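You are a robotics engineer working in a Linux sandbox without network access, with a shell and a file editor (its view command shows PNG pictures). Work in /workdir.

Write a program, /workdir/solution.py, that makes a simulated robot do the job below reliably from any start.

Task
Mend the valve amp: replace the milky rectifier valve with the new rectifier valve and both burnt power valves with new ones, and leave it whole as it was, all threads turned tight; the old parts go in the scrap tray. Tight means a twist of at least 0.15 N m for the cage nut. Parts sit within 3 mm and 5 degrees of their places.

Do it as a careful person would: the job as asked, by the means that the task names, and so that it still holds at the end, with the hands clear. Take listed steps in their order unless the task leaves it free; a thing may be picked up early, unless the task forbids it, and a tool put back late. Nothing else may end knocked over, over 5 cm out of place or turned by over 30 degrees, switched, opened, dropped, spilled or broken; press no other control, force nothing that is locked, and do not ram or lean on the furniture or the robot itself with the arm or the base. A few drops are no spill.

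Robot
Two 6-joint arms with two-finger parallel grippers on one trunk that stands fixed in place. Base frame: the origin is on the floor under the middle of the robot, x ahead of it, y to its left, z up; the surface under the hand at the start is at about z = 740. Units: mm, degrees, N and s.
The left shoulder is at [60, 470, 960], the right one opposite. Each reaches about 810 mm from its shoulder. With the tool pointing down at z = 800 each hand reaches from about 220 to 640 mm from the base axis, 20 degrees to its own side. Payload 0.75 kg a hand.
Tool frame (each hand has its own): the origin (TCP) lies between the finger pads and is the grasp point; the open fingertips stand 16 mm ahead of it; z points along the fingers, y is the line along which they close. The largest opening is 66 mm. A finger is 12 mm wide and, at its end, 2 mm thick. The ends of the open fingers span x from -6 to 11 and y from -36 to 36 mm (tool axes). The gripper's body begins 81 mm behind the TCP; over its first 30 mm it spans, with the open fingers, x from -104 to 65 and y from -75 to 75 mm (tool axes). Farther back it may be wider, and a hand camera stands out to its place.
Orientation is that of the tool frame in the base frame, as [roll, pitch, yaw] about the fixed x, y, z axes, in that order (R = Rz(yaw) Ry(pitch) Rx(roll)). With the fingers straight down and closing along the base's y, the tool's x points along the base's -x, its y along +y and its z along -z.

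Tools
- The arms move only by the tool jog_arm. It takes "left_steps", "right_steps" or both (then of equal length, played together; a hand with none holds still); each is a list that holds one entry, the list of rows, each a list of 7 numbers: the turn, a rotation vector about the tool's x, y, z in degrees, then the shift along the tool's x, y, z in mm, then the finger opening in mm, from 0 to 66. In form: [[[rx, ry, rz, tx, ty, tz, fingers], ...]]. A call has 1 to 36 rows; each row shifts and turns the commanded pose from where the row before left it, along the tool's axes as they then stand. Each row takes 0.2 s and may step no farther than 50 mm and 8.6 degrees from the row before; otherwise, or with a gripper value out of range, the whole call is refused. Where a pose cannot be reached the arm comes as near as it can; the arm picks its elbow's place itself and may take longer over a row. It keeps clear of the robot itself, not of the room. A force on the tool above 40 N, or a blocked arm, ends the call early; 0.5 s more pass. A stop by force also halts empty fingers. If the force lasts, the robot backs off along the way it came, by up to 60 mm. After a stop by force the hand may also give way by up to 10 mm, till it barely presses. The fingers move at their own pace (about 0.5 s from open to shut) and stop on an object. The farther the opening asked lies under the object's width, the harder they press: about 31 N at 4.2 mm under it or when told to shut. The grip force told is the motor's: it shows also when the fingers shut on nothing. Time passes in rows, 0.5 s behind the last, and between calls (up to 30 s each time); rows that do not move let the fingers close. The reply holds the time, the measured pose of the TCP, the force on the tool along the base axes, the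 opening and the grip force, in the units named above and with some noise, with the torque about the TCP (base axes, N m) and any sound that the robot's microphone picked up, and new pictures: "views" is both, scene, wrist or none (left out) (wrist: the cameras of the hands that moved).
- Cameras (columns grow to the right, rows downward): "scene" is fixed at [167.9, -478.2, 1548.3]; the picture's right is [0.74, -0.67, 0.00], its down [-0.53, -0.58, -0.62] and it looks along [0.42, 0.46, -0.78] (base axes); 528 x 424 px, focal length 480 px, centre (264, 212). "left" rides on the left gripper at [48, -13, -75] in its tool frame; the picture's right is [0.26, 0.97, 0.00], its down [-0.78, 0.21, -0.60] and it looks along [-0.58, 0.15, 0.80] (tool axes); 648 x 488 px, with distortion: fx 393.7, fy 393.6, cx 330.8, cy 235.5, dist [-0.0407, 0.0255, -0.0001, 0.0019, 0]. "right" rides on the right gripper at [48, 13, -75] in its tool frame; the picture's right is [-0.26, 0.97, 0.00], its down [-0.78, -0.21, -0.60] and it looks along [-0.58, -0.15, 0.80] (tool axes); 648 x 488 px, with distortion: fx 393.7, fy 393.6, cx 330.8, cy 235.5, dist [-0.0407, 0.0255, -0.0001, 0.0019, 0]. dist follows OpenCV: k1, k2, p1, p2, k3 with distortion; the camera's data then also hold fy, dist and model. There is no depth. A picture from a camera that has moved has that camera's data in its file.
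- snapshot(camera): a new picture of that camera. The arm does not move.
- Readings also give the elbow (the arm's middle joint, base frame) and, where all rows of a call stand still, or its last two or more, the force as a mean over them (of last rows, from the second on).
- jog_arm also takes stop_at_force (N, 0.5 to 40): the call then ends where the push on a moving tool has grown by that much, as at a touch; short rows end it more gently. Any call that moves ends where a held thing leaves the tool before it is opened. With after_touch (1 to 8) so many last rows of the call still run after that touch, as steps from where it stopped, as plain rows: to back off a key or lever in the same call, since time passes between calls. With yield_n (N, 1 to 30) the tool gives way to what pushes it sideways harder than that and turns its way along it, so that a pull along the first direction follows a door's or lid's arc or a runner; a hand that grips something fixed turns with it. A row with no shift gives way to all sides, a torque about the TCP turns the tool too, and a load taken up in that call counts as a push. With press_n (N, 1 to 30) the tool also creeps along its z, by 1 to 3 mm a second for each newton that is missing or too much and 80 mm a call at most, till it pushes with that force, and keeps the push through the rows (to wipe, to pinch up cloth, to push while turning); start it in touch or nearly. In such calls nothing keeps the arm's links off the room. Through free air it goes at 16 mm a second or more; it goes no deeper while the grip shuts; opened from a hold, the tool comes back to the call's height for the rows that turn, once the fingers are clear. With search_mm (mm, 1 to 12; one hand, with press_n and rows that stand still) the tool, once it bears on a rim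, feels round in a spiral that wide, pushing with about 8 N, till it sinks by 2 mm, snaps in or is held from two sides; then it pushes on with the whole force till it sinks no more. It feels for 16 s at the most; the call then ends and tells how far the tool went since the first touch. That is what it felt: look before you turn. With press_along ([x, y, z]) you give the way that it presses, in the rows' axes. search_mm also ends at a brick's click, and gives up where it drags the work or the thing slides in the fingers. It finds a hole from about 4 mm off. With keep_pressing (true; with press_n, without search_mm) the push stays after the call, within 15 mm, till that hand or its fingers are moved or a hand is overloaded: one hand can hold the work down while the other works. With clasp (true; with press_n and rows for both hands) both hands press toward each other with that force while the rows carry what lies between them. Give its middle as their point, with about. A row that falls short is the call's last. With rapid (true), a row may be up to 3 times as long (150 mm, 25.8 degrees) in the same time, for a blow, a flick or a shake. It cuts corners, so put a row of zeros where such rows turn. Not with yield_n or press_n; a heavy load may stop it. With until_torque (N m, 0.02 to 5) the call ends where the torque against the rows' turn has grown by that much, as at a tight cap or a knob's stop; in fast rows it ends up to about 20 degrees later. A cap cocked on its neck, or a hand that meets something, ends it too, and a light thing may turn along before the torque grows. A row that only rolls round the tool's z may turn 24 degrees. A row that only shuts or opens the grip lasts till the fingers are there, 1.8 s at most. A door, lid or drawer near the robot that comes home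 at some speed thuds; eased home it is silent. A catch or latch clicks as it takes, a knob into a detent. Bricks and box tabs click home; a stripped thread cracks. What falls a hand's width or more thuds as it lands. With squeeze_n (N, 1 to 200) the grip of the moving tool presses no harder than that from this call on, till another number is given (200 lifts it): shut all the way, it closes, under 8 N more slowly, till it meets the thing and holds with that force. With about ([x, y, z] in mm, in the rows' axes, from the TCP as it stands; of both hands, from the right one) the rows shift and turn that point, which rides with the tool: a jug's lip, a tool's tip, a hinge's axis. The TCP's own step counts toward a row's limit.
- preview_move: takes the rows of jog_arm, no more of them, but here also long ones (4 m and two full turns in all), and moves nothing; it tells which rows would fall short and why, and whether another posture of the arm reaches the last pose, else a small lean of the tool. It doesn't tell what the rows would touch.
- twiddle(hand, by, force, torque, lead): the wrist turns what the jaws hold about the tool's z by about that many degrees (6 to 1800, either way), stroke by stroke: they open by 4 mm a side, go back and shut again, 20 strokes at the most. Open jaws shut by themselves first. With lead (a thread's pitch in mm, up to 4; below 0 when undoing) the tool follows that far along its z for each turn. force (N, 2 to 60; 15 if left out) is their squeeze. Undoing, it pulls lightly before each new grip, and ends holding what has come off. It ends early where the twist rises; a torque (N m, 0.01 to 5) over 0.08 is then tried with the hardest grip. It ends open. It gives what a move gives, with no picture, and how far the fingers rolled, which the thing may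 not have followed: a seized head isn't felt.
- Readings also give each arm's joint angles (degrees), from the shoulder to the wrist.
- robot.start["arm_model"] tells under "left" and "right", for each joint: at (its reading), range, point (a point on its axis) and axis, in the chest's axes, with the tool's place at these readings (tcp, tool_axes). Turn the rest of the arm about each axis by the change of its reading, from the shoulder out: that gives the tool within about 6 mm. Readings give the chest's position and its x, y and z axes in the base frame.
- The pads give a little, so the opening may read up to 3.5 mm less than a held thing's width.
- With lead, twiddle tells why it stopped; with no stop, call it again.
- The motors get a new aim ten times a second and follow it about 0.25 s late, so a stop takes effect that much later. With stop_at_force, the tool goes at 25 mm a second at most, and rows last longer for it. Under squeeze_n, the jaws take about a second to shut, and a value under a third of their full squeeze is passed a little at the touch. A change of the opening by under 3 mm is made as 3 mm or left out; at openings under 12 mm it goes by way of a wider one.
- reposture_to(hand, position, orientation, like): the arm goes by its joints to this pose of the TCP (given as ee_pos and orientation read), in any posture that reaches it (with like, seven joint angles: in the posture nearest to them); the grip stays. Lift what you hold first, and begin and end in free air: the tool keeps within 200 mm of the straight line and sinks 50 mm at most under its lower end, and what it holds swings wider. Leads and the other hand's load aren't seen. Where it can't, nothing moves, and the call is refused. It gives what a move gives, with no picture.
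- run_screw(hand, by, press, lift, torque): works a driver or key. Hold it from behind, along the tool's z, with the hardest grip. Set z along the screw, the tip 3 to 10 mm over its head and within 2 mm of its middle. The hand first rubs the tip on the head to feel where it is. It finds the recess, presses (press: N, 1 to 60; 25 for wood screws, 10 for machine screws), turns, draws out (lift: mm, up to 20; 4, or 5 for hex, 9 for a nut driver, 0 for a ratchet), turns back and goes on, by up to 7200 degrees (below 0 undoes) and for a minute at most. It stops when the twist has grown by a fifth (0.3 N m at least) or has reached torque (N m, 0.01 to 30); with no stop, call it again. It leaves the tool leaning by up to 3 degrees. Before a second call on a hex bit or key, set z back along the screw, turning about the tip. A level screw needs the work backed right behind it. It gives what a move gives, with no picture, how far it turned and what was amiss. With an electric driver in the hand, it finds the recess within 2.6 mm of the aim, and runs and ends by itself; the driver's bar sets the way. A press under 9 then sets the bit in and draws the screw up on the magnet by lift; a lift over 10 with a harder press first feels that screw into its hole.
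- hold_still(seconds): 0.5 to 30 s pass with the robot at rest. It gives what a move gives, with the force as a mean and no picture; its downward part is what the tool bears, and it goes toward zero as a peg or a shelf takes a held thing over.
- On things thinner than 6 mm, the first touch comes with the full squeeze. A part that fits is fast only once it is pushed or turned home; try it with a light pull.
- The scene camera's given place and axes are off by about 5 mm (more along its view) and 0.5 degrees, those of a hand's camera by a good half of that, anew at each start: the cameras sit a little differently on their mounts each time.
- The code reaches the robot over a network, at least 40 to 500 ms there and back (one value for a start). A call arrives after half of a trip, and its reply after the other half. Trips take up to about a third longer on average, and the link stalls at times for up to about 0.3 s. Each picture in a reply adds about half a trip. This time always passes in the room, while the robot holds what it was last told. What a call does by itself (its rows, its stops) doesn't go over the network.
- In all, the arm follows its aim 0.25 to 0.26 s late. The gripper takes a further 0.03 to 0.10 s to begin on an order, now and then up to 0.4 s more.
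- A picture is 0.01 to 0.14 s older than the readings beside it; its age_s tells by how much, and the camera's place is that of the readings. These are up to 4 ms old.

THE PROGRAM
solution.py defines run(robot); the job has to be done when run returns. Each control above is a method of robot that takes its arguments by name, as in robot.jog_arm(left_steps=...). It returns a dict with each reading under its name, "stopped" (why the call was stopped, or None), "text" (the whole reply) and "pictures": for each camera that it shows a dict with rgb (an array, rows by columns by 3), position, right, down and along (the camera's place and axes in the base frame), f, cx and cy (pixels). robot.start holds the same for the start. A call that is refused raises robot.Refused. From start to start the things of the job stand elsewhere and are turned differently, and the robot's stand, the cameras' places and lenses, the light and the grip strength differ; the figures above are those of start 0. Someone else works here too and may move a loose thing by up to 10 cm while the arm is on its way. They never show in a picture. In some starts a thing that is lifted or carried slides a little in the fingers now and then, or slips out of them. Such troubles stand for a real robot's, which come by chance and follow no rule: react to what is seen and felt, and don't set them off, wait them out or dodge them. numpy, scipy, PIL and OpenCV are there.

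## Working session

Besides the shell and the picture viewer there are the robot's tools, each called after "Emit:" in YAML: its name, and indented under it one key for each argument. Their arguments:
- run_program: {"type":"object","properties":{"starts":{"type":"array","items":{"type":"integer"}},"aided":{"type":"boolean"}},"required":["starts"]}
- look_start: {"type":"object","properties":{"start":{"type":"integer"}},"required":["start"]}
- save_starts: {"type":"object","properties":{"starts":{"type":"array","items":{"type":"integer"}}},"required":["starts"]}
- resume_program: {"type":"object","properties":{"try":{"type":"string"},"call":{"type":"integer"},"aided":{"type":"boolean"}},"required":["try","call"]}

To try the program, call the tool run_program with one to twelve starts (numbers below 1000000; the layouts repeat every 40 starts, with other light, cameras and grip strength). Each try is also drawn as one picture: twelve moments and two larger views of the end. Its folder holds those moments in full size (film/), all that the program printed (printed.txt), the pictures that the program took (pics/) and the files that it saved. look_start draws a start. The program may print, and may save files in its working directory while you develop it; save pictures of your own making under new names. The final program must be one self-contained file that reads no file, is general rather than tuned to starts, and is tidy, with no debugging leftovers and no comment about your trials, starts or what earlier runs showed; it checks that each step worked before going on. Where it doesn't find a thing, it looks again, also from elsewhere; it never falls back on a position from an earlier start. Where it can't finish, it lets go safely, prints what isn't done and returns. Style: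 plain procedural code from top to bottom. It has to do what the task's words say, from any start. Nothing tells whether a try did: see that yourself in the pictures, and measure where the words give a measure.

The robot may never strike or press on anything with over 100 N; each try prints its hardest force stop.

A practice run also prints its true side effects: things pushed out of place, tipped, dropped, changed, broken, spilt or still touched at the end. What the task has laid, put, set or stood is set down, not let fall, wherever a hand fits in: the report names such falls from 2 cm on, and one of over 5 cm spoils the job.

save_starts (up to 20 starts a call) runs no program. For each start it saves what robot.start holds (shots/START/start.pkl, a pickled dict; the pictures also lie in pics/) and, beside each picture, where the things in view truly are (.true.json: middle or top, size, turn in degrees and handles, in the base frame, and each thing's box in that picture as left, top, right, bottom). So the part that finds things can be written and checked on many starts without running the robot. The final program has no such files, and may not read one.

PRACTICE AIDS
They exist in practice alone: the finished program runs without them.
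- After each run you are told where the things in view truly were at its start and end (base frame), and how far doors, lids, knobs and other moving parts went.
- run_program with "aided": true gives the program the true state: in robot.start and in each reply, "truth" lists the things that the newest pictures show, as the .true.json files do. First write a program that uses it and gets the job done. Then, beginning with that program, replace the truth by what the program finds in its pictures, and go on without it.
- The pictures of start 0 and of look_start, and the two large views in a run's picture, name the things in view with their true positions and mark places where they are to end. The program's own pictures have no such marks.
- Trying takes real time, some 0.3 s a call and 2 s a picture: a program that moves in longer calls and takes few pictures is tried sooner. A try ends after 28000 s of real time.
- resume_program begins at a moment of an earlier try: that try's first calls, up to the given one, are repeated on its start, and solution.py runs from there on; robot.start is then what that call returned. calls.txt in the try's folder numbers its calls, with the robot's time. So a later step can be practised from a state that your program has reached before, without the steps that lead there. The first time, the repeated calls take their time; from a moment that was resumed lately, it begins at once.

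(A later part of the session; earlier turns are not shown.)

```bash
cd /workdir; cat dev/seektest.py; cat dev/collect.py; cat dev/drops.py; ls runs | tail -50; ls runs/036_start4 2>/dev/null | head -40
```

```text
import sys,time,pickle; sys.path.insert(0,'/workdir/dev')
import drops, viz, main as m; from main import *
def shape_of(n):
    if n[:3] in('old','new'): return valve_shape(KINDS[int(n[3])],n[:3]=='new')
    return getattr(m,n+'_shape')()
def mid(n): return (0,0,KINDS[int(n[3])]['height']/2) if n[:3] in('old','new') else (0,0,9 if n=='nut' else 60)
def stances_of(n):
    if n=='nut': return [np.eye(4),turn(y=180)]+[turn(z=a)@turn(y=90) for a in range(0,360,30)]
    if n=='cage': return [turn(z=a) for a in range(-90,90,8)]+[turn(z=a)@turn(y=90) for a in range(0,360,8)]
    return [np.eye(4)]+[turn(z=a)@turn(y=t) for t in (93,115,70) for a in range(0,360,10 if t==93 else 15)]
T=pickle.load(open('/workdir/dev/truefit3.pkl','rb'))
D=drops.load()
def scene(r):
    things=dict(r['things'])
    for o in D:
        if o['file'][:12]==r['file'][:12] and o['file']<r['file']: things[o['name']]=T[o['file']]
    for k in range(3):
        n=f'old{k}'
        if n not in things and n!=r['name']:
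            c=[t for tl in r['truth'] for t in tl if drops.WORD[n] in t['name'] and abs(t['centre'][0]-537)<12 and abs(t['centre'][1]-230-38*(1-k))<14]
            if c: things[n]=r['W']@place(*c[0]['centre'])@turn(z=c[0]['yaw']+90)@turn(y=93)@inv(place(*mid(n)))
    return [body(p,[dict(s,looks=(None,None)) for s in shape_of(k)],name=k) for k,p in things.items() if k not in('left','right','?')]
def test(r):
    n=r['name']; known=scene(r)
    for v in r['views']: v['picture']=dict(v['picture'])
    thing=body(place(*r['at'][:2,3],TABLE+40),shape_of(n),spread=(4,4,4,6,6,6*(n=='cage')))
    views=[(v['picture'],body(v['camera']),[thing,body(v['hand'],hand_shape(v['gap']))]+known) for v in r['views']][:3]
    if n[:3] in('old','new'):
        for p,c,t in views: mask(p,c,t[1:])
    t=time.time(); hunt(views,thing,[s@inv(place(*mid(n))) for s in stances_of(n)],240,5,floor_map(known),8)
    P=inv(r['W'])@own_pose(thing); e=carry(P,mid(n))-r['t']['centre']
    ang=np.degrees(np.arccos(np.clip(own_pose(thing)[:3,2]@T[r['file']][:3,2],-1,1)))
    print(r['file'],n,len(views),'err',e,'ang',round(ang),r['t']['tilt'],f"{thing['match']:.2f}/{thing['seen']} {time.time()-t:.0f}s",'' if norm(e)<6 and ang<12 else 'BAD',flush=True)
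    return views,thing
if __name__=='__main__':
    for r in D[int(sys.argv[1])::int(sys.argv[2])]:
        if len(sys.argv)>3 and not any(w in r['file']+r['name'] for w in sys.argv[3:]): continue
        views,thing=test(r); key=r['file'].replace('/','_')[:-4]
        pickle.dump(own_pose(thing),open(f'/tmp/fit_{key}.pkl','wb'))
        viz.sheet([viz.draw(v,text=key) for v in views],3,f'/tmp/fit_{key}.png')
        for v in views:
            for k in list(v[0]):
                if not isinstance(k,str) or k=='shades': del v[0][k]
import sys; sys.path.insert(0,'/workdir/dev')
import hook, pickle, copy; from hook import say,tr,S,name_of
from main import *
import main as m
def run(robot):
    robot=hook.Robot(robot)
    rng=np.random.default_rng(int(abs(robot.start['right_ee_pos'][0]*1000+robot.start['left_ee_pos'][1]*10)))
    cell=dict(left=new_arm(robot,'left'),right=new_arm(robot,'right'))
    m.survey(cell)
    plan=[(m.take_nut_off,(),400),(m.take_cage_off,(),None)]+[(m.scrap_valve,(k,),380) for k in range(3)]+[(m.fit_valve,(k,),380) for k in range(3)]+[(m.put_cage_on,(),450)]
    for n,(step,args,far) in enumerate(plan):
        S['drop']=None if far is None else rng.uniform(0,far)
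        if step is m.scrap_valve and rng.random()<0.25 or step is m.fit_valve and rng.random()<0.25: S['drop']=None
        try:
            step(cell,*args); continue
        except (Trouble,robot.Refused) as e:
            say(n,e)
        try:
            for arm in cell['left'],cell['right']:
                thing=arm['load']
                if thing is not None and arm['gap']<5:
                    at=world_pose(thing); m.release(arm); cell['things']=[t for t in cell['things'] if t is not thing]
                    m.park(cell,cell['left' if arm is cell['right'] else 'right'])
                    views=[]; tru=[]
                    target=np.array([*at[:2,3],TABLE+40])
                    for aside,tilt in ((0,-15),(-55,0),(55,0),(0,15)):
                        p=facing(arm,target,bearing(arm,at)+aside,tilt,380)
                        if ease(arm,p)<3: tr('no lookout',aside,tilt); continue
                        try: m.travel(cell,arm,p)
                        except Trouble as e: tr(e); continue
                        ok=m.look(cell,[arm]); pic={k:v for k,v in S['views'][0][0].items() if isinstance(k,str) and k!='shades'}
                        views.append(dict(picture=pic,camera=world_pose(arm['camera']),hand=where(arm),gap=arm['gap'],ok=ok,look=(aside,tilt)))
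                        tru.append(S['truth'])
                    robot.snapshot(camera='scene'); tru.append(S['truth'])
                    pickle.dump(dict(name=name_of(cell,thing),at=at,views=views,truth=tru,amp=cell['amp']['pose'],arm=arm['name'],
                        things={name_of(cell,t):world_pose(t) for t in cell['things'] if 'name' in t}),open(f'drop_{n}.pkl','wb'))
                elif thing is not None:
                    m.release(arm); cell['things']=[t for t in cell['things'] if t is not thing]
            m.recover(cell)
        except (Trouble,robot.Refused) as e:
            say('after',n,e)
import pickle,glob,sys,numpy as np
sys.path.insert(0,'/workdir/dev')
import main as m
np.set_printoptions(precision=1,suppress=True,linewidth=220)
WORD=dict(nut='cage nut',cage='valve cage',old0='milky',old1='burnt',old2='burnt',new0='new rect',new1='new power',new2='new power')
def load():
    out=[]
    for d in sorted(glob.glob('/workdir/runs/036*')):
        for f in sorted(glob.glob(d+'/drop_*.pkl')):
            r=pickle.load(open(f,'rb')); r['file']=f[14:]
            W=r['amp']@m.inv(m.upright(501,-50,740)); r['W']=W
            c={}
            for tl in r['truth']:
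                for t in tl:
                    if WORD[r['name']] in t['name']: c[tuple(t['centre'])]=t
            # drop those that are where the model has a known thing, or an earlier drop
            known=[m.carry(m.inv(W)@p,(0,0,41)) for k,p in r['things'].items() if k[:3]==r['name'][:3]]+[np.array(o['t']['centre']) for o in out if o['file'][:12]==r['file'][:12] and o['t'] and WORD[o['name']]==WORD[r['name']]]
            tray=[k for k in c if r['name'][:3]=='old' and abs(k[0]-537)<6 and min(abs(k[1]-230),abs(k[1]-190))<6]
            c=[t for k,t in c.items() if all(np.linalg.norm(np.array(k)-q)>12 for q in known) and k not in tray]
            r['t']=c[0] if c else None; r['n']=len(c); out.append(r)
    return out
if __name__=='__main__':
    for r in sorted(load(),key=lambda r:r['name'][:3]):
        t=r['t']; at=m.carry(m.inv(r['W']),r['at'][:3,3])
        print(r['file'],r['name'],'from',at.round(),'->',t and (t['centre'],t['yaw'],t['tilt']),r['n'],'d',t and round(np.linalg.norm(at[:2]-t['centre'][:2])),[(v['look'],v['ok']) for v in r['views'] if not v['ok']],len(r['views']))
021_start3
022_start3
023_start3
024_start3
025_start3
026_start3
027_start15
027_start20
027_start27
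027_start3
027_start31
027_start4
028_start12
028_start21
028_start5
028_start6
029_start6
030_start6
031_start6
032_start12
033_start12
034_start12
035_start1
035_start10
035_start11
035_start21
035_start5
035_start7
035_start8
035_start9
036_start13
036_start14
036_start15
036_start16
036_start17
036_start2
036_start3
036_start4
037_start62
037_start73
038_start0
038_start18
038_start19
038_start20
038_start23
038_start24
038_start25
038_start26
038_start27
038_start73
calls.txt
ck_t115.pkl
ck_t168.pkl
ck_t194.pkl
ck_t245.pkl
ck_t275.pkl
ck_t339.pkl
drop_0.pkl
drop_2.pkl
drop_3.pkl
drop_5.pkl
drop_6.pkl
drop_8.pkl
film
film.png
fit_008_0.jpg
fit_016_0.jpg
fit_018_0.jpg
fit_020_0.jpg
fit_023_0.jpg
fit_026_0.jpg
fit_108_0.jpg
fit_110_0.jpg
fit_112_0.jpg
fit_114_0.jpg
fit_120_0.jpg
fit_122_0.jpg
fit_137_0.jpg
fit_145_0.jpg
fit_148_0.jpg
fit_150_0.jpg
fit_165_0.jpg
fit_167_0.jpg
fit_173_0.jpg
fit_176_0.jpg
fit_193_0.jpg
fit_199_0.jpg
fit_201_0.jpg
fit_210_0.jpg
fit_219_0.jpg
```

```bash
cd /workdir; python3 dev/drops.py
```

```text
036_start13/drop_8.pkl cage from [503. -49. 900.] -> ([503.0, -54.0, 861.0], -92.0, 3) 1 d 5 [] 2
036_start14/drop_8.pkl cage from [342.   9. 832.] -> ([301.0, -11.0, 800.0], -90.0, 0) 1 d 46 [] 3
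036_start15/drop_8.pkl cage from [275. -50. 830.] -> ([279.0, -38.0, 800.0], -89.0, 0) 1 d 13 [] 4
036_start16/drop_8.pkl cage from [438.  -8. 879.] -> ([290.0, 40.0, 769.0], -86.0, 90) 1 d 156 [] 2
036_start17/drop_8.pkl cage from [270. -48. 828.] -> ([262.0, -55.0, 800.0], -92.0, 0) 1 d 11 [] 4
036_start2/drop_8.pkl cage from [400. -31. 921.] -> ([360.0, -34.0, 800.0], -90.0, 0) 1 d 40 [] 3
036_start3/drop_8.pkl cage from [313. -33. 916.] -> ([265.0, -46.0, 800.0], -90.0, 0) 1 d 50 [] 4
036_start4/drop_8.pkl cage from [501. -53. 909.] -> ([279.0, -118.0, 769.0], -69.0, 90) 1 d 231 [] 2
036_start13/drop_7.pkl new2 from [ 484. -204.  838.] -> ([483.0, -302.0, 767.0], 48.0, 115) 1 d 98 [] 3
036_start14/drop_5.pkl new0 from [503.   7. 873.] -> ([563.0, -37.0, 811.0], -158.0, 92) 1 d 75 [] 1
036_start14/drop_6.pkl new1 from [ 528. -193.  841.] -> ([480.0, -223.0, 755.0], -99.0, 94) 1 d 57 [] 3
036_start14/drop_7.pkl new2 from [ 456. -281.  837.] -> ([509.0, -268.0, 771.0], -82.0, 93) 1 d 55 [] 4
036_start15/drop_5.pkl new0 from [ 586. -200.  898.] -> ([547.0, -217.0, 757.0], 95.0, 93) 1 d 43 [] 2
036_start15/drop_6.pkl new1 from [ 543. -235.  839.] -> ([539.0, -292.0, 785.0], -82.0, 0) 1 d 57 [] 3
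036_start16/drop_5.pkl new0 from [ 598. -272.  868.] -> ([598.0, -269.0, 789.0], -97.0, 0) 1 d 3 [] 2
036_start16/drop_6.pkl new1 from [516. -85. 842.] -> ([552.0, -275.0, 771.0], -175.0, 92) 1 d 193 [] 2
036_start16/drop_7.pkl new2 from [ 504. -108.  837.] -> ([542.0, -110.0, 812.0], -74.0, 97) 1 d 38 [] 2
036_start17/drop_5.pkl new0 from [ 571. -297.  868.] -> ([570.0, -292.0, 789.0], -108.0, 0) 1 d 5 [] 3
036_start17/drop_7.pkl new2 from [ 503. -111.  839.] -> ([532.0, -177.0, 809.0], -135.0, 94) 1 d 72 [] 2
036_start2/drop_6.pkl new1 from [ 508. -216.  842.] -> ([553.0, -248.0, 755.0], 103.0, 94) 1 d 55 [] 3
036_start2/drop_7.pkl new2 from [ 467. -229.  841.] -> ([513.0, -221.0, 755.0], -80.0, 93) 1 d 46 [] 4
036_start3/drop_6.pkl new1 from [ 505. -136.  842.] -> ([470.0, -219.0, 755.0], -92.0, 94) 1 d 90 [] 3
036_start3/drop_7.pkl new2 from [ 398. -290.  837.] -> ([392.0, -286.0, 785.0], -80.0, 0) 1 d 7 [] 4
036_start4/drop_5.pkl new0 from [ 508. -303.  780.] -> ([506.0, -303.0, 789.0], -88.0, 0) 1 d 2 [] 4
036_start4/drop_6.pkl new1 from [ 448. -306.  839.] -> ([443.0, -305.0, 785.0], -88.0, 0) 1 d 5 [] 4
036_start13/drop_0.pkl nut from [ 501. -172.  840.] -> ([538.0, -148.0, 803.0], -131.0, 180) 1 d 44 [] 3
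036_start14/drop_0.pkl nut from [ 374. -109.  811.] -> ([373.0, -109.0, 749.0], -44.0, 0) 1 d 1 [] 4
036_start15/drop_0.pkl nut from [ 400. -119.  949.] -> ([283.0, -317.0, 751.0], 5.0, 90) 1 d 229 [] 3
036_start16/drop_0.pkl nut from [ 505. -171.  843.] -> ([532.0, -149.0, 803.0], 64.0, 180) 1 d 35 [] 3
036_start17/drop_0.pkl nut from [ 507. -170.  943.] -> ([539.0, -148.0, 803.0], -116.0, 180) 1 d 39 [] 3
036_start2/drop_0.pkl nut from [ 428. -129.  951.] -> ([491.0, -162.0, 806.0], -80.0, 0) 1 d 71 [] 3
036_start3/drop_0.pkl nut from [ 502. -171.  888.] -> ([498.0, -173.0, 812.0], 107.0, 0) 1 d 4 [] 3
036_start4/drop_0.pkl nut from [ 371. -109.  865.] -> ([369.0, -107.0, 749.0], 138.0, 0) 1 d 2 [] 4
036_start13/drop_2.pkl old0 from [546. 108. 829.] -> ([528.0, 39.0, 811.0], 35.0, 92) 1 d 71 [] 2
036_start13/drop_4.pkl old2 from [582. 167. 917.] -> ([611.0, 129.0, 755.0], 99.0, 93) 1 d 48 [] 2
036_start14/drop_2.pkl old0 from [557. 142. 839.] -> ([546.0, 62.0, 811.0], -159.0, 92) 1 d 81 [] 2
036_start14/drop_4.pkl old2 from [547. -14. 863.] -> ([540.0, -87.0, 809.0], -110.0, 92) 1 d 73 [] 1
036_start15/drop_2.pkl old0 from [576. 203. 856.] -> ([653.0, 130.0, 757.0], -65.0, 92) 1 d 106 [] 2
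036_start15/drop_3.pkl old1 from [574. 228. 838.] -> ([566.0, 282.0, 759.0], 95.0, 93) 1 d 54 [] 2
036_start15/drop_4.pkl old2 from [573. 195. 913.] -> ([574.0, 236.0, 759.0], -142.0, 92) 1 d 41 [] 2
036_start16/drop_2.pkl old0 from [583. 268. 833.] -> ([562.0, 276.0, 760.0], -71.0, 93) 1 d 22 [] 3
036_start16/drop_3.pkl old1 from [549.  54. 829.] -> ([550.0, -9.0, 809.0], -88.0, 94) 1 d 63 [] 2
036_start16/drop_4.pkl old2 from [582. 171. 907.] -> ([515.0, 121.0, 755.0], 101.0, 94) 1 d 84 [] 2
036_start17/drop_2.pkl old0 from [538.  83. 824.] -> ([474.0, 122.0, 757.0], 97.0, 92) 1 d 75 [] 2
036_start17/drop_4.pkl old2 from [582. 107. 890.] -> ([539.0, 36.0, 809.0], 170.0, 93) 1 d 83 [] 2
036_start2/drop_2.pkl old0 from [583. 234. 870.] -> ([557.0, 121.0, 757.0], 92.0, 93) 1 d 116 [] 2
036_start2/drop_4.pkl old2 from [ 501. -110.  855.] -> ([538.0, -143.0, 810.0], -138.0, 93) 1 d 50 [] 1
036_start3/drop_2.pkl old0 from [583. 266. 835.] -> ([558.0, 284.0, 760.0], -77.0, 93) 1 d 31 [] 3
036_start3/drop_3.pkl old1 from [547.  47. 859.] -> ([534.0, 47.0, 809.0], 164.0, 92) 1 d 13 [] 1
036_start3/drop_4.pkl old2 from [583. 111. 889.] -> ([522.0, 54.0, 809.0], 177.0, 94) 2 d 84 [] 1
036_start4/drop_2.pkl old0 from [530.  66. 828.] -> ([501.0, 8.0, 842.0], -103.0, 0) 1 d 65 [] 2
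036_start4/drop_3.pkl old1 from [531.  14. 819.] -> ([554.0, -15.0, 809.0], -59.0, 93) 1 d 37 [] 1
```

```bash
cd /workdir; cp -r src bak/src_ctx8a; grep -h "LOOK scrap_valve" runs/03[58]*/trace.txt | grep -v "tray [0-9.]*/[0-9]* d.*old" | awk '{print $5, $(NF-0)}' | cut -d' ' -f1 | sort | uniq -c; grep -h "LOOK scrap_valve" runs/03[58]*/trace.txt | grep -o "old[0-9] [0-9.]*/[0-9]* d\[[^]]*\] tray" | sort | awk 'NR%3==0' | head -30; grep -h "set_grip<lift" runs/038*/trace.txt | grep -o "gap [0-9.]*" | sort | uniq -c | sort -k3 -n | awk '{printf "%s:%s ",$3,$1}'; cat dev/viz.py | head -40
```

```text
     51 ok
old0 0.97/96 d[-3.3 -0.2 -0.3  5.6  4.5  0. ] tray
old0 0.98/93 d[-2.1  0.3  4.5  5.3  5.6  0. ] tray
old0 0.98/94 d[-2.4  0.1  1.2  4.4  5.5 -0. ] tray
old0 0.98/95 d[-4.7 -0.4  2.4  4.6  4.7 -0. ] tray
old0 0.99/95 d[-3.9  0.6 -1.2  4.3  5.1  0. ] tray
old1 0.57/71 d[-0.7 -4.3  0.9  3.7  2.5 -0. ] tray
old1 0.61/71 d[ 1.5 -2.1  1.3  2.5  2.7 -0. ] tray
old1 0.62/72 d[ 2.4 -3.8  0.7  0.5  2.7 -0. ] tray
old1 0.66/73 d[ 1.  -2.6  2.   1.5  1.  -0. ] tray
old1 0.77/71 d[ 4.6 -5.   0.6  6.5  4.7  0. ] tray
old1 0.79/70 d[ 5.1 -5.   0.8  5.7  6.2  0. ] tray
old2 0.59/72 d[ 3.1 -3.8  2.2  0.8  1.5  0. ] tray
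old2 0.61/74 d[ 1.9 -1.9  0.8  0.9 -0.   0. ] tray
old2 0.63/71 d[ 1.6 -3.   0.6  1.1  1.7 -0. ] tray
old2 0.66/73 d[ 0.2 -4.1  1.8  0.5  1.7  0. ] tray
old2 0.70/71 d[ 2.  -1.9  1.5  0.3  1.  -0. ] tray
old2 0.81/69 d[ 3.8 -4.7 -2.5  3.5  1.6 -0. ] tray
13.4:1 13.5:16 13.6:2 13.7:2 21.7:2 22.2:1 22.4:3 22.5:1 22.6:1 22.8:7 22.9:2 23.0:1 26.7:2 26.8:6 26.9:8 27.0:6 27.1:3 27.2:2 27.3:6 27.4:5 27.5:1 27.6:1 29.7:1 29.8:1 30.3:6 30.4:9 30.5:2 30.6:1 import main as m, cv2, numpy as np
from data import load_run, load_pic, rgb, rundir
def draw(view,scale=1,rot=True,gamma=.75,text='',crop=None):
    pic,cam,things=view
    im=((pic['rgb'][...,::-1]/255.)**gamma*255).astype('uint8')
    im=cv2.resize(im,None,fx=scale,fy=scale,interpolation=cv2.INTER_CUBIC)
    for rim in m.outlines(pic,cam,things,4.0 if scale<2 else 3.):
        m.find_edges(rim,2); ok=rim['clear']*(abs(m.misfit(rim))<1.2)>.3
        for p,o in zip(m.rim_pixels(rim),ok):
            cv2.circle(im,tuple(int(a) for a in np.rint(((p+.5)*scale-.5)*16)),16,(0,255,0) if o else (255,0,255),-1,cv2.LINE_AA,4)
    if crop is not None:
        c=m.project(pic,m.carry(m.inv(m.world_pose(cam)),np.array(crop[0],float)))*scale; w=crop[1]
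        im=cv2.getRectSubPix(im,(w,w),(float(round(c[0])),float(round(c[1]))))
    if rot and 'dist' in pic: im=im[::-1,::-1].copy()
    cv2.putText(im,text,(4,14),0,.5,(0,255,255),1,cv2.LINE_AA)
    return im
def sheet(ims,cols=3,out='/workdir/v/m.png'):
    h=max(i.shape[0] for i in ims);w=max(i.shape[1] for i in ims);cols=min(cols,len(ims))
    M=np.zeros((h*((len(ims)+cols-1)//cols),w*cols,3),'uint8')
    for k,i in enumerate(ims): M[k//cols*h:k//cols*h+i.shape[0],k%cols*w:k%cols*w+i.shape[1]]=i
    cv2.imwrite(out,M)
def pic_of(r,h):
    p=dict(r['pictures'][h]); 
    if 'rgb' not in p: p['rgb']=rgb(p)
    return p
def read(r,h):
    P=m.place(*r[h+'_ee_pos']); P[:3,:3]=m.Rotation.from_euler('xyz',r[h+'_orientation'],degrees=True).as_matrix(); return P
def fitdims(make,dims,names,rounds=(4,3,2,2),sig=3.):
    """make(dims) sets the parts of all bodies and returns the views; fits named dims and all free poses"""
    for reach in rounds:
        views=make(dims); free=m.moving_parts(views)
        rims=[r for v in views for r in m.outlines(*v,4.)]
        for r in rims: m.find_edges(r,reach)
        # which part and which weights each point belongs to
        for r in rims:
            own=[]
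            for P in r['points']: own.append(None)
            A=np.concatenate([s['points'][s['ends'][:,0]] for s in r['thing']['parts']]);B=np.concatenate([s['points'][s['ends'][:,1]] for s in r['thing']['parts']])
            off=np.cumsum([0]+[len(s['points']) for s in r['thing']['parts']])
            E=np.concatenate([s['ends']+o for s,o in zip(r['thing']['parts'],off)])
```

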